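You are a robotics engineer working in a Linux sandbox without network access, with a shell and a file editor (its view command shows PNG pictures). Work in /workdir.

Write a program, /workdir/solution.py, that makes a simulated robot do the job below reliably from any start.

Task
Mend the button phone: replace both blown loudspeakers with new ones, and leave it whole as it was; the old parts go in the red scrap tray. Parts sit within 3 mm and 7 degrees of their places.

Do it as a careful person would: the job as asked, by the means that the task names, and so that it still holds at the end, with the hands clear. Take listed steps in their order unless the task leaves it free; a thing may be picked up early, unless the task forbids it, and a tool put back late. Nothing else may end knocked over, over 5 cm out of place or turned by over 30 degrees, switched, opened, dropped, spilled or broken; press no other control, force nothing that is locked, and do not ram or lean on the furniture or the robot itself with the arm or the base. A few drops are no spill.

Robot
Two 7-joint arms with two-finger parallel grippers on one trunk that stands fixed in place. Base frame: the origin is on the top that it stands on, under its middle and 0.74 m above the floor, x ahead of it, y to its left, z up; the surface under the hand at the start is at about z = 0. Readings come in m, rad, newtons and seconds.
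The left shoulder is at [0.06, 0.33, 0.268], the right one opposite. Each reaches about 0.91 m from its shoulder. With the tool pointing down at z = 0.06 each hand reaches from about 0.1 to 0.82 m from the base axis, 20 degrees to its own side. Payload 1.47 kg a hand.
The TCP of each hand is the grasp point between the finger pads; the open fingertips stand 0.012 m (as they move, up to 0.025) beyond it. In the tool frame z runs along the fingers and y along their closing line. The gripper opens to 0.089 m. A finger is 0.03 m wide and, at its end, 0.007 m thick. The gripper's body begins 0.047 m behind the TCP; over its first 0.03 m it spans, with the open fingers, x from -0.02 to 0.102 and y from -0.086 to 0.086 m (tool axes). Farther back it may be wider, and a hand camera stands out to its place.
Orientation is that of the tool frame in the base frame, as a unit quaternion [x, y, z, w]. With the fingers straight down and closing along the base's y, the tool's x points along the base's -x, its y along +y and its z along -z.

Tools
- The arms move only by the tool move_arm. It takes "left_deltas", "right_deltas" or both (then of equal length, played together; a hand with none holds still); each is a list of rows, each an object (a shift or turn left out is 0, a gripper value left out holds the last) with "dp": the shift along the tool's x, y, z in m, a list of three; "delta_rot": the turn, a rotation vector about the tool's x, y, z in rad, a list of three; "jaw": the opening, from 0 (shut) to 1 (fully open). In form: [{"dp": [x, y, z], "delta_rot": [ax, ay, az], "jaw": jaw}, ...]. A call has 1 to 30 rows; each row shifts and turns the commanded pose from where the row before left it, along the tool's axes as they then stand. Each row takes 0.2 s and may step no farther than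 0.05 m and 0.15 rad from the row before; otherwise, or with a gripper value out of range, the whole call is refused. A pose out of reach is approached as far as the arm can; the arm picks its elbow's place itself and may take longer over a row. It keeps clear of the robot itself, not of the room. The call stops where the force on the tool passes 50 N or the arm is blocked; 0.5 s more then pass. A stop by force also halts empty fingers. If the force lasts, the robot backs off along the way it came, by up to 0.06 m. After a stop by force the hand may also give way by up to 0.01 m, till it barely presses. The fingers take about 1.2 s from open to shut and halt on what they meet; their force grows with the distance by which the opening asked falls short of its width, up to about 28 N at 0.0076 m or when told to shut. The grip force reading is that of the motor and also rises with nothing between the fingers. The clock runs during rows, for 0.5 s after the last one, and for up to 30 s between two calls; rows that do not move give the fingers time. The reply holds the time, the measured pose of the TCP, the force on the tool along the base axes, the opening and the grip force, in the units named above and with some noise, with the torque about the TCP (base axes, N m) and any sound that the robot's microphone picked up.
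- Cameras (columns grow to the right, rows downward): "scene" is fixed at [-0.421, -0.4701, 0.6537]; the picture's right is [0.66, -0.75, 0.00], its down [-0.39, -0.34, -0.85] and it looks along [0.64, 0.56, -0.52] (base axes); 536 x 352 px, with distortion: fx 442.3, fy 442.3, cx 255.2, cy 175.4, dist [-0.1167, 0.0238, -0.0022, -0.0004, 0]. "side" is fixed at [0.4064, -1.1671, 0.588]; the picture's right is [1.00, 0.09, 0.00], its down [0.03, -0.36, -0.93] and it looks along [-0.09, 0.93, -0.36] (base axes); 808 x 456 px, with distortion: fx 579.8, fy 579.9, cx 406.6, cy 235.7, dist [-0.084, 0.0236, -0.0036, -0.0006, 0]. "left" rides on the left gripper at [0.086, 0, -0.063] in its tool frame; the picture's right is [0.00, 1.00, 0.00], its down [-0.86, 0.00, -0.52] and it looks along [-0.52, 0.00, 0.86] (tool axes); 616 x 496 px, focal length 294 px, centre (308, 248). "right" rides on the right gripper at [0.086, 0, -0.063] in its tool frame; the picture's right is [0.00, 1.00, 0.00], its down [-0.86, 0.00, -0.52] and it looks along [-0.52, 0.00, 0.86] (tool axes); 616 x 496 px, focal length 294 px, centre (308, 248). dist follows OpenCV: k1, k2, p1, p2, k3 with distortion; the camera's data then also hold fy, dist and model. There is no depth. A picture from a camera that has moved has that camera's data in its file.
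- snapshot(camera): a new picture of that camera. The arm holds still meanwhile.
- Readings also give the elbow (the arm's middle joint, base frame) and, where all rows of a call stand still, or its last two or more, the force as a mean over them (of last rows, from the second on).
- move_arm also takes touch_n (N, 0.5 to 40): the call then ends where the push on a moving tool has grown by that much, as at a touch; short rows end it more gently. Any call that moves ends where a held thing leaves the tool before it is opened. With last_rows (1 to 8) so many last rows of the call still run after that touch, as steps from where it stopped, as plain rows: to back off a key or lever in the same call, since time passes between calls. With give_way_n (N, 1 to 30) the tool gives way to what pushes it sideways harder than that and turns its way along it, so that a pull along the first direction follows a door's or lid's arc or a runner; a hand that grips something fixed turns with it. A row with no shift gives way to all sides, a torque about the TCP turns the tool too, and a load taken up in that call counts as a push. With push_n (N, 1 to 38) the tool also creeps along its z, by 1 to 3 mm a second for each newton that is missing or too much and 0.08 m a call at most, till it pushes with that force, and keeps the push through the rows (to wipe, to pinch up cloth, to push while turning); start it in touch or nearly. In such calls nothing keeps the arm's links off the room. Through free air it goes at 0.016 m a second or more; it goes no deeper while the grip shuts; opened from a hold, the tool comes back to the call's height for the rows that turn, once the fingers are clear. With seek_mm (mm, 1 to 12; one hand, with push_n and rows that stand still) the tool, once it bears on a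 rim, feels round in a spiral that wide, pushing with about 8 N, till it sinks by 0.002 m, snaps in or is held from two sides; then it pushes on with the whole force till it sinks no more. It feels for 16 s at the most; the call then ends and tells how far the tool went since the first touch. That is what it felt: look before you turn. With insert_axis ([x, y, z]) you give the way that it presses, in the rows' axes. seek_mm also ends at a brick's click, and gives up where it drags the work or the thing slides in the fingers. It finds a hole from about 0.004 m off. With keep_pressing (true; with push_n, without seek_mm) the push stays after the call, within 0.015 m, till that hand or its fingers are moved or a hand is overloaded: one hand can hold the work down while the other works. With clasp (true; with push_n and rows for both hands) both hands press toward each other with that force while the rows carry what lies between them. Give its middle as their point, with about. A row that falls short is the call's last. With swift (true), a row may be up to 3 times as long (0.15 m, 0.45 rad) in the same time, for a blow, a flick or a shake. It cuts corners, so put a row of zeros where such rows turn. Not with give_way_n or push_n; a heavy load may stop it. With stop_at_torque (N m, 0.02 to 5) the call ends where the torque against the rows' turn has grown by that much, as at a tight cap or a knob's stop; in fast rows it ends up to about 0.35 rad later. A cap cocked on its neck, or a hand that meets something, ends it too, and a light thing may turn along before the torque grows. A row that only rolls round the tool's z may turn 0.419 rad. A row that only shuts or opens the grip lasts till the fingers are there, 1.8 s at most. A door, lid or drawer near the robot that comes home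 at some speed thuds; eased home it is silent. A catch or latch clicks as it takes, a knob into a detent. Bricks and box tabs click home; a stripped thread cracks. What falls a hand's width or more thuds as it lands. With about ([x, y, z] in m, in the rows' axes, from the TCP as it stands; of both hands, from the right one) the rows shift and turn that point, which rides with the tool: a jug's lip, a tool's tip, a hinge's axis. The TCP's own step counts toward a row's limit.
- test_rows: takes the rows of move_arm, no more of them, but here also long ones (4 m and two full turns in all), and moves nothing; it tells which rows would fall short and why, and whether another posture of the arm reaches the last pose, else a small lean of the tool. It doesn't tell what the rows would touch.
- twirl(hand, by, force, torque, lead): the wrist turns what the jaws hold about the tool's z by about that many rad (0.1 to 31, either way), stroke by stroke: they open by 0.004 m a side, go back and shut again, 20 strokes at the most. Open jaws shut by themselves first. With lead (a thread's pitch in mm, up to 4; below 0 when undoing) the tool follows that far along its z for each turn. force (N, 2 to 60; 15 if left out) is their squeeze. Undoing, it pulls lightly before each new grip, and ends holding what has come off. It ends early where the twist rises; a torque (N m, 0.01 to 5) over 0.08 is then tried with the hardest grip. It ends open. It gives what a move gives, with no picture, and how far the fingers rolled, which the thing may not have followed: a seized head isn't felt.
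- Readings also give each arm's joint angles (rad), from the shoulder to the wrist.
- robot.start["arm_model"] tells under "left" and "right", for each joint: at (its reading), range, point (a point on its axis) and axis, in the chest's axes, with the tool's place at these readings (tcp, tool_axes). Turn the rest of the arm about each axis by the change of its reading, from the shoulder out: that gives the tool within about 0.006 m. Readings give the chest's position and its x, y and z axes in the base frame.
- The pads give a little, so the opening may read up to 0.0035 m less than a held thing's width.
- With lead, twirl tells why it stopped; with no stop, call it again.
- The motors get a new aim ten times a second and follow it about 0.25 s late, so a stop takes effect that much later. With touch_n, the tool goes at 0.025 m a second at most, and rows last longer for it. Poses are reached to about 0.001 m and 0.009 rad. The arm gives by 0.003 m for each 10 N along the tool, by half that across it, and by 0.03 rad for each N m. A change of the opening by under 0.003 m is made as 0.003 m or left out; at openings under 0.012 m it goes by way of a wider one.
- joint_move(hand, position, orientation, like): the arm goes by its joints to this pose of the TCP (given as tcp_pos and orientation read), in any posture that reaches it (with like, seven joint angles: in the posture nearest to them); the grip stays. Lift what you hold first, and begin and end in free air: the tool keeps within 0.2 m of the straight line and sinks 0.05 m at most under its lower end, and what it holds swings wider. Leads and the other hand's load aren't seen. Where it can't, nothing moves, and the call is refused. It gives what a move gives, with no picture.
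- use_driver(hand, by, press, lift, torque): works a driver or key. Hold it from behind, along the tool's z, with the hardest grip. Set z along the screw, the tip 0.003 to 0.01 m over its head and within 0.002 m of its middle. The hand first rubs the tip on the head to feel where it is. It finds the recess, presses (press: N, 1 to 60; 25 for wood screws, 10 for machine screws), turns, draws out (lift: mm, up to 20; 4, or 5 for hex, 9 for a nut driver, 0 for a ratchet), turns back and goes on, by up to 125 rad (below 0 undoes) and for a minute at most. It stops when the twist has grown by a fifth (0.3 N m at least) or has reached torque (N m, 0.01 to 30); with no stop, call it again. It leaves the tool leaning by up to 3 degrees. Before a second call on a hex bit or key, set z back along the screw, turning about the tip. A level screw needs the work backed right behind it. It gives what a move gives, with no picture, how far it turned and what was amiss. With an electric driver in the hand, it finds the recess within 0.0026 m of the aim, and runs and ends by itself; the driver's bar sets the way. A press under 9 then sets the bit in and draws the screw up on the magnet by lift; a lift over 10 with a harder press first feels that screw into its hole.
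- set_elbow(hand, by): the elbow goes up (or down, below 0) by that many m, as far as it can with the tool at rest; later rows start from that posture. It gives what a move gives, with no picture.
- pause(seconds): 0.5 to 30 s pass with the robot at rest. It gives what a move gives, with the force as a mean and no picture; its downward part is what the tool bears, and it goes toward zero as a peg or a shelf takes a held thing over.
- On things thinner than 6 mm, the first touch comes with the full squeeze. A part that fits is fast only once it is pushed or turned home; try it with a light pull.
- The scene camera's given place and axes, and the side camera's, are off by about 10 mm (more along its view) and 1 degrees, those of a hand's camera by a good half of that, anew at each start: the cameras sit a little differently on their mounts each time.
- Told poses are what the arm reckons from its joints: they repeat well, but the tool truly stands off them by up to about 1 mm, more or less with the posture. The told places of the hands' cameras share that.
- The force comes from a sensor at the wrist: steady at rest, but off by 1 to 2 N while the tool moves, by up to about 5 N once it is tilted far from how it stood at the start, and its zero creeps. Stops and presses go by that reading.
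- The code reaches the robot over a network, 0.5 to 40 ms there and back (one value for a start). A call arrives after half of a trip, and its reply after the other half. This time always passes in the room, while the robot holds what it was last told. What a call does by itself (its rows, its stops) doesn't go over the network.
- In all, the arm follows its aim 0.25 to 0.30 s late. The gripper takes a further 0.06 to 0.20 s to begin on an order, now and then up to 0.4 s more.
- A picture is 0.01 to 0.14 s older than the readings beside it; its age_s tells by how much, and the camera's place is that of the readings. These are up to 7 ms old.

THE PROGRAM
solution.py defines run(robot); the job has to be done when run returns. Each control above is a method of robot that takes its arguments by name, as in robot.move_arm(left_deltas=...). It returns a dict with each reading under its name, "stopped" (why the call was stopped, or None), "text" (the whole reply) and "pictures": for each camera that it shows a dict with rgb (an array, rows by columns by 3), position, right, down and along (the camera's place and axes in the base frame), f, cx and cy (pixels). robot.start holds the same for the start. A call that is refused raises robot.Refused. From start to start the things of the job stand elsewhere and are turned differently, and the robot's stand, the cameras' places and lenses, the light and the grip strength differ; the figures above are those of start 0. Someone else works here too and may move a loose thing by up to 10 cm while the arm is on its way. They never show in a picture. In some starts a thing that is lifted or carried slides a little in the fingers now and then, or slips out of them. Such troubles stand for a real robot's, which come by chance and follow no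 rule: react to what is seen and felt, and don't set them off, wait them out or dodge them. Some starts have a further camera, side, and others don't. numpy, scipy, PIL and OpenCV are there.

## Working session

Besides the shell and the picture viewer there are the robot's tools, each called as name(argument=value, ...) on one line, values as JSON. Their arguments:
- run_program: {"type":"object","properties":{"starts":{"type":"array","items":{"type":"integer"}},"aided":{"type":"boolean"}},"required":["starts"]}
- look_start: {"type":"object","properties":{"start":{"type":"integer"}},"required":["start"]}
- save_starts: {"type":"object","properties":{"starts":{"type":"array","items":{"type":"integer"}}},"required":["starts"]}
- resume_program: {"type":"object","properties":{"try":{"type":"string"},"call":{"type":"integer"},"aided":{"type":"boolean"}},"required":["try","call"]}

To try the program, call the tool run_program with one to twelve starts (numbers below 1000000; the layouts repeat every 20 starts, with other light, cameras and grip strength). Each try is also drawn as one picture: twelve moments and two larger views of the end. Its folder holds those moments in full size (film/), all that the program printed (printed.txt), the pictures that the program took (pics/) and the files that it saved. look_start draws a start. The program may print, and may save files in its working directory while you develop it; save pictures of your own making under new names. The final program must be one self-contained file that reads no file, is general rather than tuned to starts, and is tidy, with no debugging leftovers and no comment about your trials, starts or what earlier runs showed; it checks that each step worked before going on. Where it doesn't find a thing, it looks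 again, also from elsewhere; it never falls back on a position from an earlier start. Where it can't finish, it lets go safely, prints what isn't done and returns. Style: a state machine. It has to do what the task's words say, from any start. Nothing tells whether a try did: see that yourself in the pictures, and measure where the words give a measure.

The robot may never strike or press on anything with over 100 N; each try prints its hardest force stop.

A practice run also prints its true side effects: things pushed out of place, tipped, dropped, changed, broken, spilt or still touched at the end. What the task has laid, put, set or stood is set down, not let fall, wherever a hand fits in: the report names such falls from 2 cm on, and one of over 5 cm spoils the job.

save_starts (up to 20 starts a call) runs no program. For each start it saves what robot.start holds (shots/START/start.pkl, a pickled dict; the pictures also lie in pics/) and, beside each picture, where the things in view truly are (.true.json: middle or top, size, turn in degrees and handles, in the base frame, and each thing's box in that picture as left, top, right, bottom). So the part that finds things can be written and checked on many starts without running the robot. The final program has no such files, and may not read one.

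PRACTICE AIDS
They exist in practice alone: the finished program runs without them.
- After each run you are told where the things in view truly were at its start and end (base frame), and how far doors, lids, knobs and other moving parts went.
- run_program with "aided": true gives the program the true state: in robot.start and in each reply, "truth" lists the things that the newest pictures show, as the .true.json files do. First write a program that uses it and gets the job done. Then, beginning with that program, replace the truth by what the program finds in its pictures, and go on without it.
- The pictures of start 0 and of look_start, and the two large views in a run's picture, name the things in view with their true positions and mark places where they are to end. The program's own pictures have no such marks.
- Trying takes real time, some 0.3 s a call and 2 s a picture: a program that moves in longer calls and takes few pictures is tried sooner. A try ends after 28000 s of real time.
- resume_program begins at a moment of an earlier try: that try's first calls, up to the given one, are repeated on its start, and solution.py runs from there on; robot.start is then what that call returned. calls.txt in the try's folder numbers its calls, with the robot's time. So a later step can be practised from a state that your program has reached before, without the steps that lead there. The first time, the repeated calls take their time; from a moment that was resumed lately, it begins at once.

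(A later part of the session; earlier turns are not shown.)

```bash
cd /workdir && sed -n 322,568p src/g_job.py
```

```text
                break
        with suppress(Trouble):     # the relief of the fingers can be mistaken for a slip
            arm.move(shifted(down, 0.02 * UP), step=0.01)
        return self.inspect if snapped else partial(self.inspect, slack=0.0006)

    def inspect(self, slack=0.0015):
        if not self.lies_at_home(slack):
            raise Trouble(f"the {self.part.name} is not home")
        return self.next_step

    def next_step(self):
        step = self.steps.pop(0)
        print(f"done: {step.goal} the {step.part.name}")
        return self.locate if self.steps else self.withdraw

    def after_trouble(self):
        counter = self.part if self.steps else self
        counter.troubles += 1
        if counter.troubles > PATIENCE:
            return self.give_up
        return self.recover if self.steps else self.survey

    def recover(self):
        """Takes the step up again.

        A part that did not get into its place is first laid aside to be gripped
        anew, and the loose parts that it may have knocked are checked.
        """
        part = self.part
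        if self.in_hand is not None:
            part.pose = self.arm.pose @ self.in_hand
            if self.step.goal == HOME:
                beneath = {INNER: NEW, COVER: CELL}.get(part.kind)
                self.steps[:0] = [Step(ASIDE, part, self.arm)] + [
                    Step(CHECK, other, self.arm) for other in self.parts if other.kind is beneath]
            if self.fingers_on(part):
                self.lift()
                return self.deliver
            self.in_hand = None
            part.pose = self.fallen(part.pose)
        self.arm.rise(HOVER)
        return self.locate

    def give_up(self):
        """Tells what is left, and sets down what is held."""
        for step in self.steps:
            print(f"NOT DONE: {step.goal} the {step.part.name}")
        if not self.steps:
            print("NOT DONE: the phone was not opened")
        if self.in_hand is not None:
            with suppress(Trouble, self.robot.Refused):
                self.arm.feel(self.raised(self.arm.aim, -0.005), step=0.002)
            with suppress(Trouble, self.robot.Refused):
                self.let_go()
        return self.withdraw

    def withdraw(self):
        with suppress(Trouble, self.robot.Refused):
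            if self.arm:
                self.arm.rise(0.25)
        return None

    # ------------------------------------------------------------ moving about

    def other(self, arm):
        return self.arms[arm is self.arms[0]]

    def go_to_lookout(self, arm, lookout):
        arm.swing(overlook(lookout[0], arm.sign * lookout[1], LOOKOUT_HEIGHT))

    def take_over(self, arm):
        """Gives this arm the bench; the other one waits high up on its own side."""
        if arm is self.arm:
            return
        idle = self.other(arm)
        busy = [pose for pose in (self.phone, self.tray) if pose is not None]
        for azimuth, radius in ((0, 0.3), (0.3, 0.35), (0.6, 0.38)):
            azimuth *= idle.sign
            spot = idle.shoulder + radius * toward(azimuth)[:2]
            rest = hand_pose((*spot, HIGH), azimuth - idle.sign * 2.3)
            if all(apart(rest, pose) > 0.33 for pose in busy):
                break
        idle.swing(rest, shoulder=0.3)      # which turns its bulge away from the bench
        self.arm = arm
        arm.swing(arm.handy)

    def route(self, target):
        """The way to a pose: first up, then across, around or over tall things, then down."""
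        height = max(self.arm.aim[2, 3], target[2, 3], HOVER if self.in_hand is None else 0)
        start, end = at_height(self.arm.aim, height), at_height(target, height)
        if height >= HIGH - 0.01:
            return start, end, target
        straight = self.arm.path([end], 0.04, 0.4)[0]
        ways = [[end]] + [[shifted(straight[len(straight) // 2], shift), end] for shift in DETOURS]
        way = first(way for give in (0.005, 0.015, 0.03) for way in ways if self.is_clear(way, give))
        return start, *(way or [at_height(start, HIGH), at_height(end, HIGH)]), target

    def is_clear(self, way, give):
        """Whether the hand keeps off tall things and its shoulder, or as far as at the ends."""
        poses = self.arm.path(way, 0.03, 0.3)[0]
        rooms = ([self.bench.room_for_hand(pose) - 0.015 for pose in poses],
                 [self.arm.stretch(pose) - CRAMPED for pose in poses])
        return all(min(room) > min(room[0], room[-1], 0) - give for room in rooms)

    def hover(self, pose, attitude):
        """Looks at a pose from close above, with this heading and lean of the tool."""
        above = hand_pose(pose[:3, 3], *attitude) @ frame((0, 0, -0.07))
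        above = at_height(above, max(above[2, 3], 0.09))
        self.arm.travel(*self.route(above), opening=0.07, rest=1)
        self.view = self.arm.look()

    def holding_pose(self, place):
        """The tool's pose at which the held part stands at this place, or will tip over there."""
        model, held = self.part.model, self.in_hand
        if model.round:
            tool = hand_pose((0, 0, 0), yaw_of(place), (0, righting(held)[0], 0))
            tool = shifted(tool, place[:3, 3] - model.middle(tool @ held))
        elif lean_of(held) > 0.15:
            tool = levelled(place) @ inverse(levelled(UPSIDE_DOWN @ held)) @ UPSIDE_DOWN
        else:
            tool = levelled(place) @ inverse(held)
        return self.raised(tool, place[2, 3] - model.height)

    def raised(self, tool, height):
        """The tool's pose moved up or down till the held part and the fingers end at this height."""
        model, held = self.part.model, tool @ self.in_hand
        depth = (model.height * abs(held[2, 2]) + model.length * np.sin(tilt_of(held))) / 2
        corners = apply(tool, [(x, 0, fingertip(model.width)) for x in (-0.015, 0.015)])
        return shifted(tool, (height - min(model.middle(held)[2] - depth, *corners[:, 2])) * UP)

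    def lift(self):
        self.arm.move(self.raised(self.arm.aim, CARRY), step=0.03, rest=1)
        self.check_grip()

    def carry(self, place):
        above = self.raised(self.holding_pose(place), CARRY)
        self.arm.travel(*self.route(above), step=0.03, rest=1)
        self.check_grip()

    def set_down(self, place):
        """Lowers the held part till it stands, and lets go."""
        arm, target = self.arm, self.holding_pose(place)
        self.tried.append(place)
        self.carry(place)
        met = (arm.feel(shifted(target, 0.004 * UP), force=4, step=0.004)
               or arm.feel(shifted(target, -0.012 * UP)))
        self.check_grip()
        if not met or arm.pose[2, 3] - target[2, 3] > (0.01 if self.part.model.round else 0.005):
            raise Trouble(f"the {self.part.name} found no level ground to stand on")
        self.part.pose = place
        self.let_go()

    def let_go(self):
        self.arm.move(shifted(self.arm.aim, 0.0005 * UP))
        self.arm.set_opening(min(self.arm.opening + 0.012, FULL_OPENING))
        self.in_hand = None
        self.arm.rise(HOVER)

    # ------------------------------------------------------------ choosing poses

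    def grips(self, view=None):
        """Tool poses for gripping the part, the most promising first."""
        part = self.part
        if part.at_home and tilt_of(part.pose) < 0.15 or not part.model.round:
            return self.grips_across()
        return self.grips_around(view)

    def grips_across(self):
        """Grips across the part's width; the tool leans with it, or else less than it."""
        part, kind = self.part, self.part.kind
        tilted = tilt_of(part.pose) > 0.05
        pose = part.pose if tilted else levelled(part.pose)
        slope = turn_of(inverse(levelled(pose)) @ pose)
        for ease in (0, 0.5, 1) if tilted else (0,):
            depth = kind.bite + ease * abs(slope[0]) * part.model.width / 2
            for handle in np.roll(kind.handles, -len(self.step.failed)):
                grip = (pose @ frame((handle, 0, -depth), -ease * slope) @ UPSIDE_DOWN
                        @ frame((0, 0, -fingertip(part.model.width))))
                yield from sorted((grip, grip @ HALF_TURN), key=lambda p: abs(self.arm.twist(p)))

    def grips_around(self, view):
        """Grips on a loudspeaker from all sides; one that leans is gripped as deep as can be."""
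        part, tilt = self.part, tilt_of(self.part.pose)
        deeper = np.interp(tilt, (0.15, 0.4, 1.0, 1.4, np.pi), (0, 0.0045, 0.0045, 0.0025, 0))
        spot = part.model.middle(part.pose) - (part.kind.bite - part.model.height / 2 + deeper) * UP
        headings = np.arctan2(*part.pose[1::-1, 2]) + np.radians(np.arange(0, 360, 15))
        grips = [hand_pose(spot + 0.005 * abs(pitch) * UP, heading, (0, pitch, 0))
                 @ frame((offset, 0, -fingertip(part.model.width)))
                 for pitch, offset in (FACE_DOWN_STYLES if tilt > 2.2 else GRIP_STYLES)
                 for heading in headings]
        grips = [grip for grip in grips if abs(self.arm.twist(grip)) < WRIST_RANGE]
        return self.varied(sorted(grips, key=lambda grip: self.awkwardness(grip, view)))

    def awkwardness(self, grip, view):
        """How badly a grip on a loudspeaker suits the arm, the things around it and its tilt."""
        part, arm = self.part, self.arm
        middle = part.model.middle(part.pose)
        tips = apply(grip, (0, 0, fingertip(part.model.width)))
        outward = (tips[:2] - arm.shoulder) @ (grip[:2, 3] - tips[:2]) > 0
        cost = 0.15 * abs(arm.twist(grip) - arm.twist(arm.aim))
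        cost += (4 if outward else 8) * lean_of(grip) + 60 * np.linalg.norm(tips[:2] - middle[:2])
        cost += (max(0.02 - self.bench.room_for_hand(grip), 0) / 0.04) ** 2
        cost += 10 * self.comes_down_on_things(grip)
        cost += 20 * max(righting(inverse(grip) @ part.pose)[1] - TIPPING, 0)
        for distance, angle in (gap(grip, failed) for failed in self.step.failed):
            cost += (angle < 0.4) * (2 if distance < 0.006 else 1)
        if np.sin(tilt_of(part.pose)) > 0.2:
            toward_camera, toward_finger = grip[:3, :2].T @ part.pose[:3, 2]
            cost += 6 * abs(toward_finger) - (2 * toward_camera if view is None else 0)
        elif view is not None:
            foot = middle - part.model.height / 2 * UP
            prints = apply(flat(*tips[:2], foot[2], heading_and_lean(grip)[0]), FINGERPRINTS)
            cost += 8 * np.sqrt(1 - on_same_ground(view, foot, prints).mean())
        return cost

    @staticmethod
    def varied(poses):
        """The first few poses that differ well from each other."""
        kept = []
        for pose in poses:
            if all(gap(pose, other)[1] > 0.6 or abs(pose[2, 0] - other[2, 0]) > 0.1 for other in kept):
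                kept.append(pose)
        return kept[:16]

    def can_grip(self, grip):
        return self.bench.room_for_hand(grip) > -0.06 and self.arm.reaches(*self.route(grip))

    def can_put(self, place):
        target = self.holding_pose(place)
        return self.arm.reaches(*self.route(self.raised(target, CARRY)), target,
                                at_height(target, HOVER + 0.01))

    def quarter_turns(self, place):
        """Yields the ways to turn the part over here: the tool's poses before and after each turn."""
        model, handle = self.part.model, max(self.part.kind.handles)
        quarter = frame(turn=(0, -np.pi / 2, 0))
        for heading in (yaw_of(place), yaw_of(place) + np.pi):
            lying = flat(*place[:2, 3], model.height / 2, heading)
            standing = at_height(lying, model.length / 2) @ quarter
            corners = apply(at_height(lying, 0.0015), [(0.007 + handle, 0, 0), (0.007 - handle, 0, 0)])
            start, end = (hand_pose(corner, heading, (0, pitch, 0))
                          @ frame((np.copysign(0.015, pitch), 0, -fingertip(model.width)))
                          for corner, pitch in zip(corners, PITCH_RANGE))
            wrist = end @ frame((0, 0, -0.27))
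            if (self.arm.stretch(wrist) > 0.15 and abs(self.arm.twist(start)) < WRIST_RANGE
                    and self.hand_fits(end) and self.hand_fits(start)):
                yield (start, standing @ inverse(lying) @ start,
```

run_program(starts=[0,16,3,10], aided=true)

```text
start 0: the program ran to its end; ended at 179 s after 124 calls; force stops 0; side effects: none; picture: runs/038_start0/film.png
truly, at the start (base frame, m): new loudspeaker middle [0.077, -0.058, 0.005], turned 178.0 degrees; new loudspeaker middle [0.397, 0.078, 0.005], turned 174.0 degrees; button phone body middle [0.275, 0.16, 0.024], turned -90.0 degrees; green back cover middle [0.275, 0.16, 0.038], turned -90.0 degrees; red scrap tray top [0.275, -0.225, 0.004], turned -90.0 degrees; spares board middle [0.275, -0.06, 0.004], turned -90.0 degrees; button phone leaflet middle [0.638, 0.102, 0.133], turned -96.0 degrees; red scrap tray middle [0.275, -0.225, 0.013], turned -90.0 degrees
truly, at the end (base frame, m): new loudspeaker middle [0.077, -0.058, 0.005], turned 178.0 degrees; new loudspeaker middle [0.397, 0.078, 0.005], turned 174.0 degrees; thick phone battery middle [0.396, 0.372, 0.006], turned 89.0 degrees; button phone body middle [0.275, 0.16, 0.024], turned -90.0 degrees; grey inner cover middle [0.275, 0.16, 0.035], turned -90.0 degrees; green back cover middle [0.176, 0.14, 0.008], turned -90.0 degrees; red scrap tray top [0.275, -0.225, 0.004], turned -90.0 degrees; button phone leaflet middle [0.638, 0.102, 0.133], turned -96.0 degrees
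real 452s; done 2; []

start 16: the program ran to its end; ended at 424 s after 322 calls; force stops 0; side effects: none; picture: runs/038_start16/film.png
truly, at the start (base frame, m): new loudspeaker middle [0.333, 0.015, 0.01], turned -157.0 degrees; new loudspeaker middle [0.353, -0.153, 0.005], turned 105.0 degrees; button phone body middle [0.175, 0.16, 0.024], turned -90.0 degrees; green back cover middle [0.175, 0.16, 0.038], turned -90.0 degrees; red scrap tray top [0.175, -0.225, 0.004], turned -90.0 degrees; button phone leaflet middle [0.426, 0.297, 0.133], turned -89.0 degrees; spares board middle [0.286, -0.017, 0.004], turned -60.0 degrees; red scrap tray middle [0.175, -0.225, 0.013], turned -90.0 degrees
truly, at the end (base frame, m): new loudspeaker middle [0.333, 0.015, 0.01], turned -157.0 degrees; new loudspeaker middle [0.353, -0.153, 0.005], turned 105.0 degrees; thick phone battery middle [0.285, -0.207, 0.006], turned -91.0 degrees; button phone body middle [0.175, 0.16, 0.024], turned -90.0 degrees; grey inner cover middle [0.175, 0.16, 0.035], turned -90.0 degrees; green back cover middle [0.155, -0.048, 0.008], turned -90.0 degrees; red scrap tray top [0.175, -0.225, 0.004], turned -90.0 degrees; red scrap tray middle [0.175, -0.225, 0.013], turned -90.0 degrees; spares board middle [0.286, -0.017, 0.004], turned -60.0 degrees; button phone leaflet middle [0.43, 0.326, 0.133], turned -88.0 degrees; mug middle [0.59, -0.46, 0.048], turned 50.0 degrees
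real 1150s; done 2; ['trouble: stopped in row 13 (left hand): the arm was blocked (forearm on something outside)', 'trouble: the left hand did not arrive', 'trouble: stopped in row 13 (left hand): the arm was blocked; the commanded pose is now the', 'trouble: stopped in row 12 (left hand): the arm was blocked (forearm on something outside)', 'trouble: stopped in row 13 (left hand): the arm was blocked; the commanded pose is now the', 'trouble: stopped in row 17 (left hand): the arm was blocked (hand on something outside); t', 'trouble: the battery found no level ground to stand on', 'trouble: stopped in row 13 (left hand): the arm was blocked (forearm on something outside)', 'trouble: the left hand cannot lay aside the battery', 'trouble: stopped in row 1 (right hand): the arm was blocked; the commanded pose is now the']

start 3: the program ran to its end; ended at 190 s after 116 calls; force stops 0; side effects: none; picture: runs/038_start3/film.png
truly, at the start (base frame, m): new loudspeaker middle [0.119, -0.209, 0.005], turned 42.0 degrees; new loudspeaker middle [0.332, -0.394, 0.005], turned -124.0 degrees; button phone body middle [0.223, -0.117, 0.024], turned -45.0 degrees; green back cover middle [0.223, -0.117, 0.038], turned -45.0 degrees; red scrap tray top [0.495, -0.389, 0.004], turned -45.0 degrees; button phone leaflet middle [0.413, -0.024, 0.133], turned -42.0 degrees; spares board middle [0.378, -0.272, 0.004], turned -45.0 degrees; red scrap tray middle [0.495, -0.389, 0.013], turned -45.0 degrees
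truly, at the end (base frame, m): new loudspeaker middle [0.119, -0.209, 0.005], turned 42.0 degrees; new loudspeaker middle [0.332, -0.394, 0.005], turned -124.0 degrees; thick phone battery middle [0.432, -0.579, 0.006], turned 0.0 degrees; button phone body middle [0.223, -0.117, 0.024], turned -45.0 degrees; grey inner cover middle [0.223, -0.117, 0.035], turned -45.0 degrees; green back cover middle [0.316, -0.496, 0.008], turned -45.0 degrees; red scrap tray top [0.495, -0.389, 0.004], turned -45.0 degrees; red scrap tray middle [0.495, -0.389, 0.013], turned -45.0 degrees; spares board middle [0.378, -0.272, 0.004], turned -45.0 degrees
real 497s; done 2; []

start 10: the program ran to its end; ended at 184 s after 126 calls; force stops 0; side effects: none; picture: runs/038_start10/film.png
truly, at the start (base frame, m): new loudspeaker middle [0.186, 0.137, 0.005], turned -75.0 degrees; new loudspeaker middle [0.151, 0.094, 0.005], turned 78.0 degrees; button phone body middle [0.275, 0.16, 0.024], turned -90.0 degrees; green back cover middle [0.275, 0.16, 0.038], turned -90.0 degrees; red scrap tray top [0.275, -0.225, 0.004], turned -90.0 degrees; button phone leaflet middle [0.511, 0.062, 0.133], turned -97.0 degrees; spares board middle [0.275, -0.06, 0.004], turned -90.0 degrees; red scrap tray middle [0.275, -0.225, 0.013], turned -90.0 degrees
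truly, at the end (base frame, m): new loudspeaker middle [0.186, 0.137, 0.005], turned -75.0 degrees; new loudspeaker middle [0.151, 0.094, 0.005], turned 78.0 degrees; thick phone battery middle [0.245, 0.496, 0.006], turned 90.0 degrees; button phone body middle [0.275, 0.16, 0.024], turned -90.0 degrees; grey inner cover middle [0.275, 0.16, 0.035], turned -90.0 degrees; green back cover middle [0.304, 0.368, 0.008], turned -90.0 degrees; red scrap tray top [0.275, -0.225, 0.004], turned -90.0 degrees
real 470s; done 2; []
```

```bash
cd /workdir && cat sl2.sh; ./sl2.sh 038_start16 . 70 170; cat src/f_bench.py
```

```text
#!/bin/sh
# sl2.sh RUN FROM_PATTERN [lines]: short log without looks and with repeated "no reach" folded
sed -n "/$2/,\$p" runs/$1/log.txt | grep -v "touch_n\|set_elbow" | sed -e 's/array(//g; s/loudspeaker//; s/  */ /g; s/\[ /[/g; s/np.True_/T/; s/np.False_/F/' | cut -c1-${4:-150} | awk '/no reach/{n++; if(n<2)print; next}{if(n>1)print "   ... " n; n=0; print}' | head -${3:-80}
0s survey 
 look v001 
 look v002 
 look v003 
 look v004 
20s plan 
 look v005 
 look v006 
 look v007 
 look v008 
 look v009 
 look v010 
 calibrate ([175.2, 160.2, 45.7, 0. , 0. , -90.1]), [3.6, -3.2, 1.9, 0.2, -0.3, -0. ]))
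49s locate back cover left
 look v011 [([0.175, 0.16, 0.038], -90.0, 0)]
 recognise ([175.3, 160.2, 45.9, 0.1, -0.1, -90.1]), 'home', [0.1, 0.1, 0.2, 0.1, -0.1, -0. ]))
51s grip back cover left
 57.8 ['heard: pop'] [175.2 160.1 72.4] [0.0, 0.0, -0.3] 0.0581
59s lay_aside back cover left
 look v012 [([0.157, -0.049, 0.055], -90.0, 0)]
 look_at_grip [0. -0. -10.6 0.1 -0.1 -0.1]
 set_down [156. -48. 15. 0. 0. -90.1]
done: lay aside the back cover
70s locate battery left
 look v013 [([0.175, 0.16, 0.036], -90.0, 0)]
 recognise ([175. , 159.8, 41.5, -0. , -0.2, -90.1]), 'home', [0.4, -0.2, -0.4, -0. , -0.2, -0. ]))
73s grip battery left
80s lay_aside battery left
 detour [[174.8, 159.4, 76.2]), [279.5, 28.2, 76.1]), [435.2, -76.8, 76.2]), [435.2, -76.8, 76.2])]
 look v014 [([0.436, -0.077, 0.054], -135.0, 1)]
 look_at_grip [-11.5 0.4 -20.5 1.2 -5.5 -1.3]
 set_down [436. -76. 11. 0. 0. -135.1]
94s turn_over battery left
 101.3 row 13 (left hand): the arm was blocked (forearm on something outside); the commanded pose is now the measured one [448.2 -76.5 97.9] [4.1, 2.7, -2.7] 0.0432
trouble: stopped in row 13 (left hand): the arm was blocked (forearm on something outside); the commanded pose is now the measured one
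101s recover battery left
trouble: the left hand did not arrive
102s recover battery left
103s lay_aside battery left
 no reach left [436. -179.9 25. ] 90 1.15
   ... 2
 look v015 [([0.479, -0.052, 0.07], -134.0, 23)]
 look_at_grip [-9. -0. -23.9 -0. -22.9 0. ]
 set_down [488. -44. 11. 0. 0. -135.1]
117s turn_over battery left
 124.0 row 13 (left hand): the arm was blocked; the commanded pose is now the measured one [498.1 -34. 86.7] [0.3, -0.1, -0.2] 0.0432
trouble: stopped in row 13 (left hand): the arm was blocked; the commanded pose is now the measured one
124s recover battery left
125s lay_aside battery left
 look v016 [([0.449, -0.131, 0.072], -135.0, 23)]
 look_at_grip [-9. -0. -23.9 -0. -22.9 0. ]
 set_down [460. -120. 11. 0. 0. -135.1]
142s turn_over battery left
 149.1 row 12 (left hand): the arm was blocked (forearm on something outside); the commanded pose is now the measured one [467. -118.2 91.5] [0.3, -0.5, -0.2] 0.0432
trouble: stopped in row 12 (left hand): the arm was blocked (forearm on something outside); the commanded pose is now the measured one
149s recover battery left
150s lay_aside battery left
 no reach left [447.9 -24. 25. ] 180 1.15
 look v017 [([0.527, -0.054, 0.073], -135.0, 23)]
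 look_at_grip [3.8 1.6 -22.5 5.1 -32.7 -6.7]
 set_down [540. -40. 11. 0. 0. -135.1]
168s turn_over battery left
 175.8 row 13 (left hand): the arm was blocked; the commanded pose is now the measured one [547.4 -30.3 88.5] [0.6, -0.3, 0.1] 0.0451
trouble: stopped in row 13 (left hand): the arm was blocked; the commanded pose is now the measured one
176s recover battery left
177s lay_aside battery left
 no reach left [447.9 -20. 25. ] 180 1.15
   ... 3
 look v018 [([0.499, -0.109, 0.069], -134.0, 24)]
 look_at_grip [-9. -0. -23.9 -0. -22.9 0. ]
# ---------------------------------------------------------------- the bench

COLUMNS = (((0, 0), 0.05), (SHOULDER, 0.07), ((SHOULDER[0], -SHOULDER[1]), 0.07))   # of the robot
JIG = (0.25, 0.09)
JIG_PIECES = ((0.2, 0.09), (0.25, 0.03))    # its body, and the tabs by which it is bolted down
TALL = 0.28     # nothing on the bench is taller than this
APRON = 0.21    # wood farther than this from the mat might be the floor, which looks alike
HEM = 0.016     # the mat is flush with the wood, so that its edge is no obstacle


def patch_sizes(cells):
    """For each of these cells, how many others hang together with it."""
    patches = ndimage.label(cells, np.ones((3, 3)))[0]
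    return np.bincount(patches.ravel())[patches] * cells


# The gripper's body, its camera and the wrist, in the tool frame.
HAND = np.vstack([rectangle((-0.03, 0.04), (-0.086, 0.086), 0.03) - 0.05 * UP,
                  rectangle((0.04, 0.11), (-0.05, 0.05), 0.03) - 0.05 * UP,
                  *(rectangle((-0.03, 0.04), (-0.05, 0.05), 0.04) - z * UP for z in (0.12, 0.2)),
                  *(rectangle((-0.08, 0.08), (-0.1, 0.1), 0.05) - z * UP for z in (0.3, 0.38))])


class Bench:
    """A map of where the bench is bare, and of how far the nearest tall thing is."""
    CELL, CORNER, SHAPE = 0.004, np.array([-0.1, -0.7]), (220, 350)

    def __init__(self, views, phone):
        spots = np.dstack(np.indices(self.SHAPE)) * self.CELL + self.CORNER
        self.points = np.dstack([spots, np.zeros(self.SHAPE)])
        bare, mat, wood, seam, pale = (
            np.any([view.shows(test, self.points) for view in views], axis=0)
            for test in (is_bare, is_mat, is_wood, is_seam, is_pale))
        jig = within(phone, JIG, self.points)
        off_mat = self.distance_to(self.hull(mat))
        bare &= (patch_sizes(seam) < 10) & ~(wood & (off_mat < 0)) & (off_mat < APRON)
        self.bare = (bare | (abs(off_mat) < HEM)) & ~jig
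        tall = ndimage.binary_opening(pale & ~mat & ~wood & ~jig, np.ones((9, 9)))
        tall = ndimage.binary_closing(tall, np.ones((15, 15)))
        for spot, radius in COLUMNS:
            tall |= np.linalg.norm(spots - spot, axis=2) < radius
        self.room = self.distance_to(tall)

    def hull(self, cells):
        """The convex hull of the largest patch of these cells."""
        sizes = patch_sizes(cells)
        corners = cv2.convexHull(np.argwhere(sizes == sizes.max())[:, ::-1].astype(np.int32))
        return cv2.fillConvexPoly(np.zeros(self.SHAPE, np.uint8), corners, 1) > 0

    def distance_to(self, cells):
        """How far each cell is from these; below 0 within their outline."""
        outside, inside = map(ndimage.distance_transform_edt, (~cells, cells))
        return self.CELL * (outside - inside)

    def room_at(self, points):
        cells = (points[:, :2] - self.CORNER) / self.CELL
        return ndimage.map_coordinates(self.room, cells.T, order=1, mode="nearest")

    def room_for_hand(self, pose):
        points = apply(pose, HAND)
        return self.room_at(points[points[:, 2] < TALL]).min(initial=1)

    def bare_places(self, model, handle, yaw, taken):
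        """The points at which a part, and the fingers beside its handle, have bare bench."""
        middle = flat(*self.points[self.SHAPE[0] // 2, self.SHAPE[1] // 2], yaw)
        footprint = within(middle, model.size, self.points, 0.025 if model.round else 0.012)
        footprint |= within(middle @ frame((handle, 0, 0)), (0, model.width), self.points, 0.025)
        blocked = (~self.bare | taken).astype(np.float32)
        return self.points[cv2.filter2D(blocked, -1, footprint.astype(np.float32)) < 0.5]
```

View /workdir/runs/038_start16/film.png

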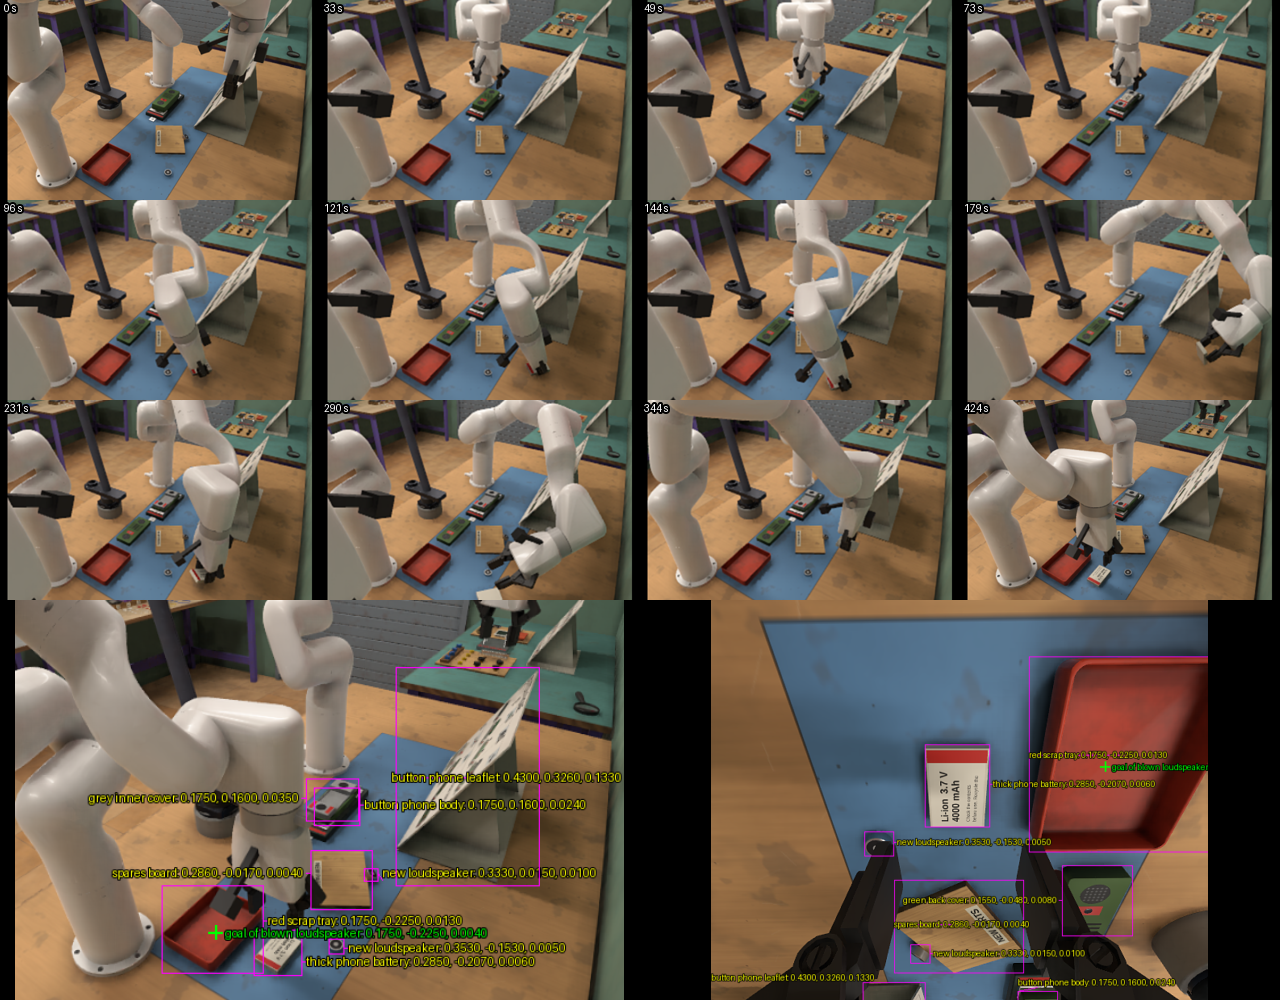

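```bash
cd /workdir && cat tmp/g1.py; cat ed.py; cat src/e_arm.py
```

```text
import pickle,sys,numpy as np,glob,re
src=open('/workdir/solution.py').read(); exec(src); import builtins; print=builtins.print
def load(f):
    d=pickle.load(open(f,'rb')); p=dict(d['pic']); p['rgb']=cv2.imdecode(d['png'],1)[:,:,::-1]
    v=View(p,d['pose'][:3,3],d['mount'].copy()); v.d=d; return v
class R: start=pickle.load(open('/workdir/shots/16/start.pkl','rb'))
def job(run,t):
    fs=[f for f in sorted(glob.glob(f'/workdir/runs/{run}/state*.pkl'),key=lambda f:int(f.split('state')[-1][:-4])) if int(f.split('state')[-1][:-4])<=t*10]
    J=Job(R); _restore(J,fs[-1]); _J[0]=J; return J
def sub(f,a,b,n=1):
    f='/workdir/'+f; s=open(f).read(); assert s.count(a)>=1,(f,a); assert n==0 or s.count(a)==n,(f,a,s.count(a)); open(f,'w').write(s.replace(a,b))
def between(f,a,b,new):
    f='/workdir/'+f; s=open(f).read(); i=s.index(a); j=s.index(b,i) if b else len(s); open(f,'w').write(s[:i]+new+s[j:])
A,B,C,D,E,F,G=('src/'+n for n in 'a_geom.py b_view.py c_fit.py d_models.py e_arm.py f_bench.py g_job.py'.split())


# ---------------------------------------------------------------- arms

SHOULDER = (0.06, 0.33)
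FULL_OPENING = 0.089
WRIST_RANGE = np.radians(150)   # of its roll, to either side
HIGH = 0.36                     # height of the TCP at which the hand is above all things
CRAMPED = 0.22                  # closer than this to the shoulder, the elbow has to swing out


def fingertip(opening):
    """How far the fingertips stand beyond the TCP."""
    return np.interp(opening, [0, 0.022, 0.03, 0.04, 0.05, 0.06, 0.075, 0.089],
                     [0.0248, 0.0255, 0.0252, 0.0245, 0.0232, 0.0213, 0.0177, 0.0127])


def overlook(x, y, height):
    """The pose at which the camera, on the robot's side of the hand, looks straight down."""
    tool = hand_pose((0, 0, 0), np.pi, (0, CAMERA_PITCH, 0))
    return shifted(tool, (x, y, height) - (tool @ CAMERA_MOUNT)[:3, 3])


class Arm:
    """One arm with its gripper and camera, moved to absolute poses."""

    def __init__(self, robot, side):
        self.robot, self.side = robot, side
        self.sign = 1 if side == "left" else -1
        self.shoulder = np.array([SHOULDER[0], self.sign * SHOULDER[1]])
        self.handy = hand_pose((0.3, self.sign * 0.08, HIGH), -self.sign * np.pi / 2)
        self.reading = robot.start
        self.mount, self.calibrated = CAMERA_MOUNT.copy(), False
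        self.start_afresh()

    def start_afresh(self):
        """Takes the measured pose as the commanded one, from which the rows count."""
        self.aim = self.pose
        self.doubt = 1.0        # variance of the aim, relative to that of one reading
        self.heading = self.azimuth(self.aim) + self.sign * self.read("joint angles")[6]

    def read(self, name):
        return self.reading[f"{self.side}_{name}"]

    @property
    def pose(self):
        turn = Rotation.from_quat(self.read("orientation")).as_rotvec()
        return frame(self.read("tcp_pos"), turn)

    @property
    def opening(self):
        return self.read("grip_width")

    @property
    def elbow_out(self):
        """Whether the elbow stands well to the side of the line from the shoulder to the hand."""
        along = flat(*self.shoulder, 0, self.azimuth(self.aim))
        return abs(apply(inverse(along), self.read("elbow"))[1]) > 0.08

    def stretch(self, pose):
        return np.linalg.norm(pose[:2, 3] - self.shoulder)

    def azimuth(self, pose):
        x, y = pose[:2, 3] - self.shoulder
        return np.arctan2(y, x)

    def twist(self, pose):
        """About how far the wrist has to roll from its middle for this pose."""
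        return wrap(heading_and_lean(pose)[0] - self.azimuth(pose))

    def path(self, targets, step, turn_step=0.14):
        """Poses at short steps through the targets, and the wound-up heading at their end."""
        poses, last = [self.aim], self.aim
        heading = self.heading + wrap(heading_and_lean(last)[0] - self.heading)
        for target in targets:
            lean, new_lean = heading_and_lean(last)[1], heading_and_lean(target)[1]
            roll = wrap(heading_and_lean(target)[0] - heading)
            shift = target[:3, 3] - last[:3, 3]
            if abs(roll) > 0.3 or np.linalg.norm(shift[:2]) > 0.05:
                roll = self.azimuth(target) + self.twist(target) - heading
            angle = abs(roll) + np.linalg.norm(new_lean - lean)
            count = max(1, int(np.ceil(max(np.linalg.norm(shift) / step, angle / turn_step))))
            for part in np.arange(1, count + 1) / count:
                poses.append(hand_pose(last[:3, 3] + part * shift, heading + part * roll,
                                       lean + part * (new_lean - lean)))
            last, heading = target, heading + roll
        return poses, heading

    @staticmethod
    def rows(poses):
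        steps = [inverse(a) @ b for a, b in zip(poses, poses[1:])]
        return [{"dp": s[:3, 3].tolist(), "delta_rot": turn_of(s).tolist()} for s in steps]

    def reaches(self, *targets):
        """Whether the arm can go through these poses; nothing moves."""
        for step, turn_step in ((0.1, 0.4), (0.2, 0.8), (0.4, 1.5)):
            rows = self.rows(self.path(targets, step, turn_step)[0])
            if len(rows) <= 30:
                try:
                    reply = self.robot.test_rows(**{f"{self.side}_deltas": rows})
                except self.robot.Refused:
                    break
                return "fall short" not in reply["text"]
        return False

    def send(self, rows, **options):
        self.reading = self.robot.move_arm(**{f"{self.side}_deltas": rows}, **options)
        return self.reading["stopped"]

    def follow(self, targets, step, opening=None, rest=0, **options):
        """Goes straight from target to target; returns why the move was cut short, or None."""
        poses, heading = self.path(targets, step)
        rows = self.rows(poses + poses[-1:] * rest)
        if opening is not None:
            rows[0]["jaw"] = opening / FULL_OPENING
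        stopped = None
        while rows and not stopped:
            stopped, rows = self.send(rows[:30], **options), rows[30:]
        if not stopped:
            self.doubt += 0.05 + (gap(self.aim, targets[-1])[0] / 0.1) ** 2
            self.aim, self.heading = targets[-1], heading
        return stopped

    def move(self, *targets, step=0.04, opening=None, rest=0):
        """Goes through free air, and makes sure of the arrival."""
        stopped = self.follow(targets, step, opening, rest)
        distance, angle = gap(self.pose, self.aim)
        if stopped or distance > 0.004 or angle > 0.03:
            self.start_afresh()
            if stopped:
                raise Trouble(stopped)
            raise OutOfReach(f"the {self.side} hand did not arrive")
        self.doubt /= self.doubt + 1
        error = inverse(self.aim) @ self.pose
        self.aim = self.aim @ frame(self.doubt * error[:3, 3], self.doubt * turn_of(error))

    def raise_elbow(self):
        """Raises an elbow that has swung out, as far as there is room; returns whether it is up."""
        if self.elbow_out:
            self.reading = self.robot.set_elbow(hand=self.side, by=0.4)
            self.doubt += 1
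        return not self.elbow_out

    def unbend(self):
        """Edges away from the shoulder till the elbow is up; only then can the reach be judged."""
        while not self.raise_elbow() and self.stretch(self.aim) < CRAMPED:
            self.move(shifted(self.aim, 0.03 * toward(self.azimuth(self.aim))))

    def travel(self, *targets, step=0.04, **options):
        """A longer move, during which the elbow is raised as soon as there is room for it."""
        poses = self.path(targets, step)[0][1:]
        while not self.raise_elbow() and len(poses) > 2:
            self.move(*poses[:2])
            poses = poses[2:]
        self.move(*poses, **options)

    def rise(self, height):
        """Goes up to this height; where the arm gets stuck, it edges toward its handiest spot."""
        for _ in range(8):
            if self.aim[2, 3] > height - 0.005:
                return
            try:
                self.travel(at_height(self.aim, height))
            except OutOfReach:
                if self.aim[2, 3] < 0.07:
                    raise
                way = (self.handy - self.aim)[:3, 3] * (1, 1, 0) / apart(self.handy, self.aim)
                back_down = UP if self.aim[2, 3] > 0.15 else 0
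                self.move(shifted(self.aim, 0.03 * (way - back_down)))
        raise OutOfReach(f"the {self.side} hand cannot rise")

    def feel(self, target, force=3.0, step=0.001):
        """Goes slowly and without turning toward the target; returns whether something was met."""
        way = target[:3, 3] - self.aim[:3, 3]
        if self.follow([shifted(self.aim, way)], step, touch_n=force):
            done = (self.pose - self.aim)[:3, 3] @ way / (way @ way)
            self.aim = shifted(self.aim, done * way)
            self.doubt += 1
            return True
        return False

    def swing(self, target, shoulder=None):
        """Goes by the joints, high above the bench, into the posture with the elbow up.

        The first joint points at the target, unless another angle is given for it.
        """
        self.rise(HIGH)
        bearing = -self.sign * self.azimuth(target)
        shoulder = bearing if shoulder is None else shoulder
        posture = [shoulder, -0.3, bearing - shoulder, 2.1, 0, 1.3, self.sign * self.twist(target)]
        self.reading = self.robot.joint_move(
            hand=self.side, position=target[:3, 3].tolist(), like=posture,
            orientation=Rotation.from_matrix(target[:3, :3]).as_quat().tolist())
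        self.start_afresh()
        if self.reading["stopped"]:
            raise Trouble(f"the {self.side} arm was stopped ({self.reading['stopped']})")

    def set_opening(self, opening):
        self.send([{"jaw": opening / FULL_OPENING}])

    def heard(self, sound):
        return any(line.startswith("heard") and sound in line
                   for line in self.reading["text"].splitlines())

    def look(self):
        picture = self.robot.snapshot(camera=self.side)["pictures"][self.side]
        return View(picture, self.pose[:3, 3], self.mount)

    def looks_past_fingers(self):
        """Two views, of which one shows what the fingers hide in the other."""
        for opening in sorted((FULL_OPENING, 0.015), key=lambda width: abs(width - self.opening)):
            if abs(opening - self.opening) > 0.01:
                self.set_opening(opening)
            yield self.look()
```

```bash
cd /workdir && cat src/a_geom.py src/b_view.py src/c_fit.py
```

```text
"""Mend the button phone: open it, swap both loudspeakers, close it again.

The hand cameras find every thing by fitting a model of its top face.  A state
machine (class Job) takes one part after the other to its next place, and looks
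and feels after each step whether that has worked.

Lengths are in m, angles in rad, poses are 4 x 4 matrices in the base frame.
A part's frame lies in the middle of its top face, with z up and x toward the
end that is marked in red.
"""
from contextlib import suppress
from dataclasses import dataclass, field, replace
from functools import partial
from itertools import chain, islice, product

import cv2
import numpy as np
from scipy import ndimage, optimize
from scipy.spatial.transform import Rotation

UP = np.array([0.0, 0.0, 1.0])


class Trouble(Exception):
    """A step did not work as it should."""


class OutOfReach(Trouble):
    """The arm fell short of a pose without meeting anything."""


# ---------------------------------------------------------------- geometry

def frame(position=(0, 0, 0), turn=(0, 0, 0)):
    """The pose with this position and rotation vector."""
    pose = np.eye(4)
    pose[:3, :3] = Rotation.from_rotvec(turn).as_matrix()
    pose[:3, 3] = position
    return pose


UPSIDE_DOWN, HALF_TURN = frame(turn=(np.pi, 0, 0)), frame(turn=(0, 0, np.pi))


def flat(x, y, z, yaw):
    """The pose of a thing that lies level."""
    return frame((x, y, z), (0, 0, yaw))


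def inverse(pose):
    back = np.eye(4)
    back[:3, :3] = pose[:3, :3].T
    back[:3, 3] = -pose[:3, :3].T @ pose[:3, 3]
    return back


def apply(pose, points):
    return np.asarray(points) @ pose[:3, :3].T + pose[:3, 3]


def shifted(pose, shift):
    """The pose moved along the base axes."""
    return frame(shift) @ pose


def at_height(pose, z):
    return shifted(pose, (0, 0, z - pose[2, 3]))


def levelled(pose):
    return flat(*pose[:3, 3], yaw_of(pose))


def turn_of(pose):
    return Rotation.from_matrix(pose[:3, :3]).as_rotvec()


def yaw_of(pose):
    return np.arctan2(pose[1, 0], pose[0, 0])


def tilt_of(part):
    """How far a part is from facing up."""
    return np.arccos(np.clip(part[2, 2], -1, 1))


def lean_of(tool):
    """How far the tool is from pointing down."""
    return np.pi - tilt_of(tool)


def gap(a, b):
    """Distance and angle between two poses."""
    return np.linalg.norm(a[:3, 3] - b[:3, 3]), np.linalg.norm(turn_of(inverse(a) @ b))


def apart(a, b):
    """Level distance between two poses."""
    return np.linalg.norm(a[:2, 3] - b[:2, 3])


def within(pose, size, points, margin=0.0):
    """Whether the points lie over or under a rectangle of this size about the pose."""
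    local = apply(inverse(levelled(pose)), points)[..., :2]
    return (abs(local) < np.array(size[:2]) / 2 + margin).all(axis=-1)


def distinct(poses, distance):
    """Yields the poses, but not those that lie close to an earlier one."""
    kept = []
    for pose in poses:
        if all(apart(pose, other) > distance for other in kept):
            kept.append(pose)
            yield pose


def circle(radius, z=0.0):
    """Points on a level circle about the origin, about a millimetre apart; the last is the first."""
    angle = np.linspace(0, 2 * np.pi, int(2 * np.pi * radius / 0.001))
    return np.column_stack([radius * np.cos(angle), radius * np.sin(angle), z + 0 * angle])


def rectangle(x_range, y_range, step):
    """Points that fill a level rectangle about the origin."""
    xs, ys = (np.linspace(low, high, int((high - low) / step) + 2)
              for low, high in (x_range, y_range))
    return np.array([(x, y, 0) for x in xs for y in ys])


def first(items):
    return next(iter(items), None)


def toward(bearing):
    return np.array([np.cos(bearing), np.sin(bearing), 0])


def wrap(angle):
    return (angle + np.pi) % (2 * np.pi) - np.pi


def hand_pose(position, heading, lean=(0, 0, 0)):
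    """The tool pointing down, its camera standing out toward heading."""
    return flat(*position, heading) @ UPSIDE_DOWN @ frame(turn=lean)


def heading_and_lean(pose):
    """The inverse of hand_pose."""
    axis = np.cross(-UP, pose[:3, 2])
    swing = axis / max(np.linalg.norm(axis), 1e-12) * lean_of(pose)
    upright = frame(turn=-swing) @ pose
    return yaw_of(upright), upright[:3, :3].T @ swing
# ---------------------------------------------------------------- pictures

CAMERA_PITCH = 0.5439
CAMERA_MOUNT = frame((0.086, 0, -0.063), (0, -CAMERA_PITCH, 0)) @ frame(turn=(0, 0, np.pi / 2))


def is_mat(r, g, b):
    return (b > 1.2 * r) & (b > g) & (b > 50)


def is_wood(r, g, b):
    return (r > 1.5 * b) & (r > 1.1 * g) & (r < 1.6 * g) & (r > 60)


def is_bench(r, g, b):
    return is_mat(r, g, b) | is_wood(r, g, b)


def is_edge(r, g, b):
    return ndimage.morphological_gradient(np.log([r, g, b]), (1, 3, 3)).max(axis=0) > 0.16


def is_bare(r, g, b):
    return ndimage.binary_erosion(is_bench(r, g, b) & ~is_edge(r, g, b))


def bare_patches(r, g, b):
    """Numbers the bare areas; the spares board gets a number of its own."""
    return ndimage.label(is_bare(r, g, b))[0]


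def is_seam(r, g, b):
    """An edge with the bench's colours on both sides, as the spares board has it."""
    things = ndimage.binary_opening(~is_bench(r, g, b), np.ones((5, 5)))
    return is_edge(r, g, b) & ~ndimage.binary_dilation(things, iterations=6)


def is_pale(r, g, b):
    return ~is_bench(r, g, b) & (np.minimum(r, b) > 0.65 * np.maximum(r, g)) & (g > 80)


def is_metal(r, g, b):
    return (b < 1.15 * r) & (b > 0.65 * np.maximum(r, g)) & (g > 60)


def is_red(r, g, b):
    return (r > 1.9 * g) & (g < 1.6 * b) & (r > 35)


def is_brown(r, g, b):
    """Brown, and darker than the wood around it."""
    brown = (r > 1.15 * g) & (g > 1.1 * b) & (r < 2.2 * g)
    return brown & (g < 80) & (g < 0.7 * ndimage.grey_closing(np.where(brown, g, 255), (21, 21)))


def channels(photo):
    return ndimage.gaussian_filter(photo, (0.8, 0.8, 0)).transpose(2, 0, 1) + 1


class View:
    """A picture of a hand camera, with the pose of the tool that carries it."""

    def __init__(self, picture, tcp, mount):
        self.rgb = np.asarray(picture["rgb"], np.float32)
        self.optics = np.array([[picture["f"], 0, picture["cx"] - 0.5],
                                [0, picture["f"], picture["cy"] - 0.5], [0, 0, 1]])
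        axes = np.column_stack([picture[name] for name in ("right", "down", "along")])
        self.tool = frame(tcp, Rotation.from_matrix(axes @ CAMERA_MOUNT[:3, :3].T).as_rotvec())
        self.mount, self.masks = mount, {}

    @property
    def camera(self):
        return self.tool @ self.mount

    def project(self, points):
        rays = apply(inverse(self.camera), points) @ self.optics.T
        return rays[..., :2] / np.maximum(rays[..., 2:], 1e-3)

    def colours(self, pixels):
        """The colours at a two-dimensional array of pixels; black beyond the picture."""
        return cv2.remap(self.rgb, pixels.astype(np.float32), None, cv2.INTER_LINEAR)

    def shades(self, points):
        """The colours at a two-dimensional array of points in space, on a logarithmic scale."""
        return np.log(self.colours(self.project(points)) + 10)

    def rectified(self, centre, axes, half):
        """A plane as a picture, half steps to either side of its centre along its two axes."""
        back = inverse(self.camera)
        plane = np.column_stack([back[:3, :3] @ axes.T, apply(back, centre - half @ axes)])
        return cv2.warpPerspective(self.rgb, self.optics @ plane, tuple(2 * half + 1),
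                                   flags=cv2.INTER_LINEAR | cv2.WARP_INVERSE_MAP)

    def brightness(self, pose, radius):
        """The middling brightness along a circle about the pose."""
        points = apply(pose, circle(radius))
        return np.median(self.colours(self.project(points[None])).max(axis=2))

    def sight(self, point):
        """The direction from a point to the camera."""
        way = self.camera[:3, 3] - point
        return way / np.linalg.norm(way)

    def by_the_fingers(self, point):
        """Whether a point lies in those corners of the picture into which the open fingers reach."""
        right, down, along = apply(inverse(self.camera), point)
        return down > 0.12 * along and abs(right) > 0.17 * along

    def along_sight(self, pose, z):
        """The pose moved along the line of sight to this height."""
        sight = self.sight(pose[:3, 3])
        return shifted(pose, sight * (z - pose[2, 3]) / sight[2])

    def settled(self, pose, heights):
        """Distance is what a picture tells worst: puts a level pose at a known height near it."""
        z = min(heights, key=lambda z: abs(z - pose[2, 3]))
        close = abs(z - pose[2, 3]) < 0.004 and tilt_of(pose) < 0.1
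        return self.along_sight(pose, z) if close else pose

    def shows(self, test, points):
        """Whether these points in space pass a test of the colours; False beyond the picture."""
        pixels = np.moveaxis(self.project(points)[..., ::-1], -1, 0)
        if test not in self.masks:
            self.masks[test] = test(*channels(self.rgb))
        return ndimage.map_coordinates(self.masks[test], pixels, order=0)
# ---------------------------------------------------------------- fitting edges

PIXEL_NOISE = 0.4
# How far a pose may be off its guess: along, then about its own axes.
LEVEL = (0.01, 0.01, 0.0003, 0.001, 0.001, 0.2)
LOOSE = (0.01, 0.01, 0.01, 0.3, 0.3, 0.2)
GRIPPED = (0.004, 0.001, 0.002, 0.005, 0.1, 0.01)
MOUNT_PLAY = (0.006, 0.006, 0.006, 0.01, 0.01, 0.01)


def match_edges(model, pose, view, reach):
    """Seeks each edge point of the model within reach pixels across its edge.

    Returns the pixels found, the edge's normals, and which points were found.
    """
    pixels = view.project(apply(pose, model.points))
    along = view.project(apply(pose, model.ends)) - view.project(apply(pose, model.starts))
    normals = np.column_stack([-along[:, 1], along[:, 0]])
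    normals /= np.maximum(np.linalg.norm(normals, axis=1, keepdims=True), 1e-9)
    offsets = np.arange(-reach - 2, reach + 2.1, 0.5)
    profile = view.colours(pixels[:, None] + offsets[:, None] * normals[:, None])
    step, level, offsets = profile[:, 4:] - profile[:, :-4], profile[:, 2:-2], offsets[2:-2]
    wanted, middle = model.outside - model.inside, (model.outside + model.inside) / 2
    contrast = np.linalg.norm(wanted, axis=1, keepdims=True)
    rise = np.einsum("pkc,pc->pk", step, wanted / contrast)
    gain = np.linalg.norm(level, axis=2) / np.linalg.norm(middle, axis=1, keepdims=True)
    likely = ((rise > 0.75 * np.linalg.norm(step, axis=2)) & (rise > 0.2 * gain * contrast)
              & (gain > 0.12) & (rise == ndimage.maximum_filter1d(rise, 5, axis=1)))
    likely[:, :2] = likely[:, -2:] = False
    merit = np.where(likely, rise * np.exp(-0.5 * (offsets / reach) ** 2), 0)
    rows, peak = np.arange(len(pixels)), np.clip(merit.argmax(axis=1), 2, len(offsets) - 3)
    before, top, after = (rise[rows, peak + k] for k in (-2, 0, 2))
    fine = 0.5 * (after - before) / np.maximum(2 * top - before - after, 1e-6)
    found = pixels + (offsets[peak] + np.clip(fine, -0.5, 0.5))[:, None] * normals
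    return found, normals, merit.max(axis=1) > 0


def edge_errors(model, pose, view, match):
    found, normals, valid = match
    pixels = view.project(apply(pose, model.points[valid]))
    errors = ((pixels - found[valid]) * normals[valid]).sum(axis=1)
    if model.round:     # blur widens all light patches, which would falsify so small a size
        lighter = np.sign((model.outside - model.inside)[valid].sum(axis=1))
        errors -= lighter * (np.tanh(errors) @ lighter) / (len(errors) + 5)
    return errors


def agreement(model, pose, view):
    """The share of the model's edges that the view shows where this pose has them."""
    errors = edge_errors(model, pose, view, match_edges(model, pose, view, 2))
    return (abs(errors) < 0.9).sum() / len(model.points)


def best_change(errors, play, scale):
    """The small poses, within their play, that make the pixel errors least; outliers count little."""
    def changes(scaled):
        return [frame(six[:3], six[3:]) for six in (scaled * play).reshape(-1, 6)]

    def residuals(scaled):
        error = np.concatenate(errors(*changes(scaled)))
        softened = np.sign(error) * scale * np.sqrt(np.log1p((error / scale) ** 2))
        return np.concatenate([softened / PIXEL_NOISE, scaled])

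    return changes(optimize.least_squares(residuals, np.zeros(len(play)), method="lm").x)


def fit(model, guess, view, play, reaches):
    """The pose near the guess at which the model's edges fit the view best."""
    pose = guess
    for reach in reaches:
        match = match_edges(model, pose, view, reach)
        pose = guess @ best_change(lambda change: [edge_errors(model, guess @ change, view, match)],
                                   play, reach / 3)[0]
    return pose


def fit_mount(model, guess, views, poses):
    """Corrects the views' shared mount so that they all show the model at one pose; returns it."""
    pairs = [(view, match_edges(model, pose, view, 2)) for view, pose in zip(views, poses)]
    mount = views[0].mount

    def errors(change, mount_change):
        mount[:] = CAMERA_MOUNT @ mount_change
        return [edge_errors(model, guess @ change, *pair) for pair in pairs]

    change, mount_change = best_change(errors, LEVEL + MOUNT_PLAY, 10)
    mount[:] = CAMERA_MOUNT @ mount_change
    return guess @ change
```

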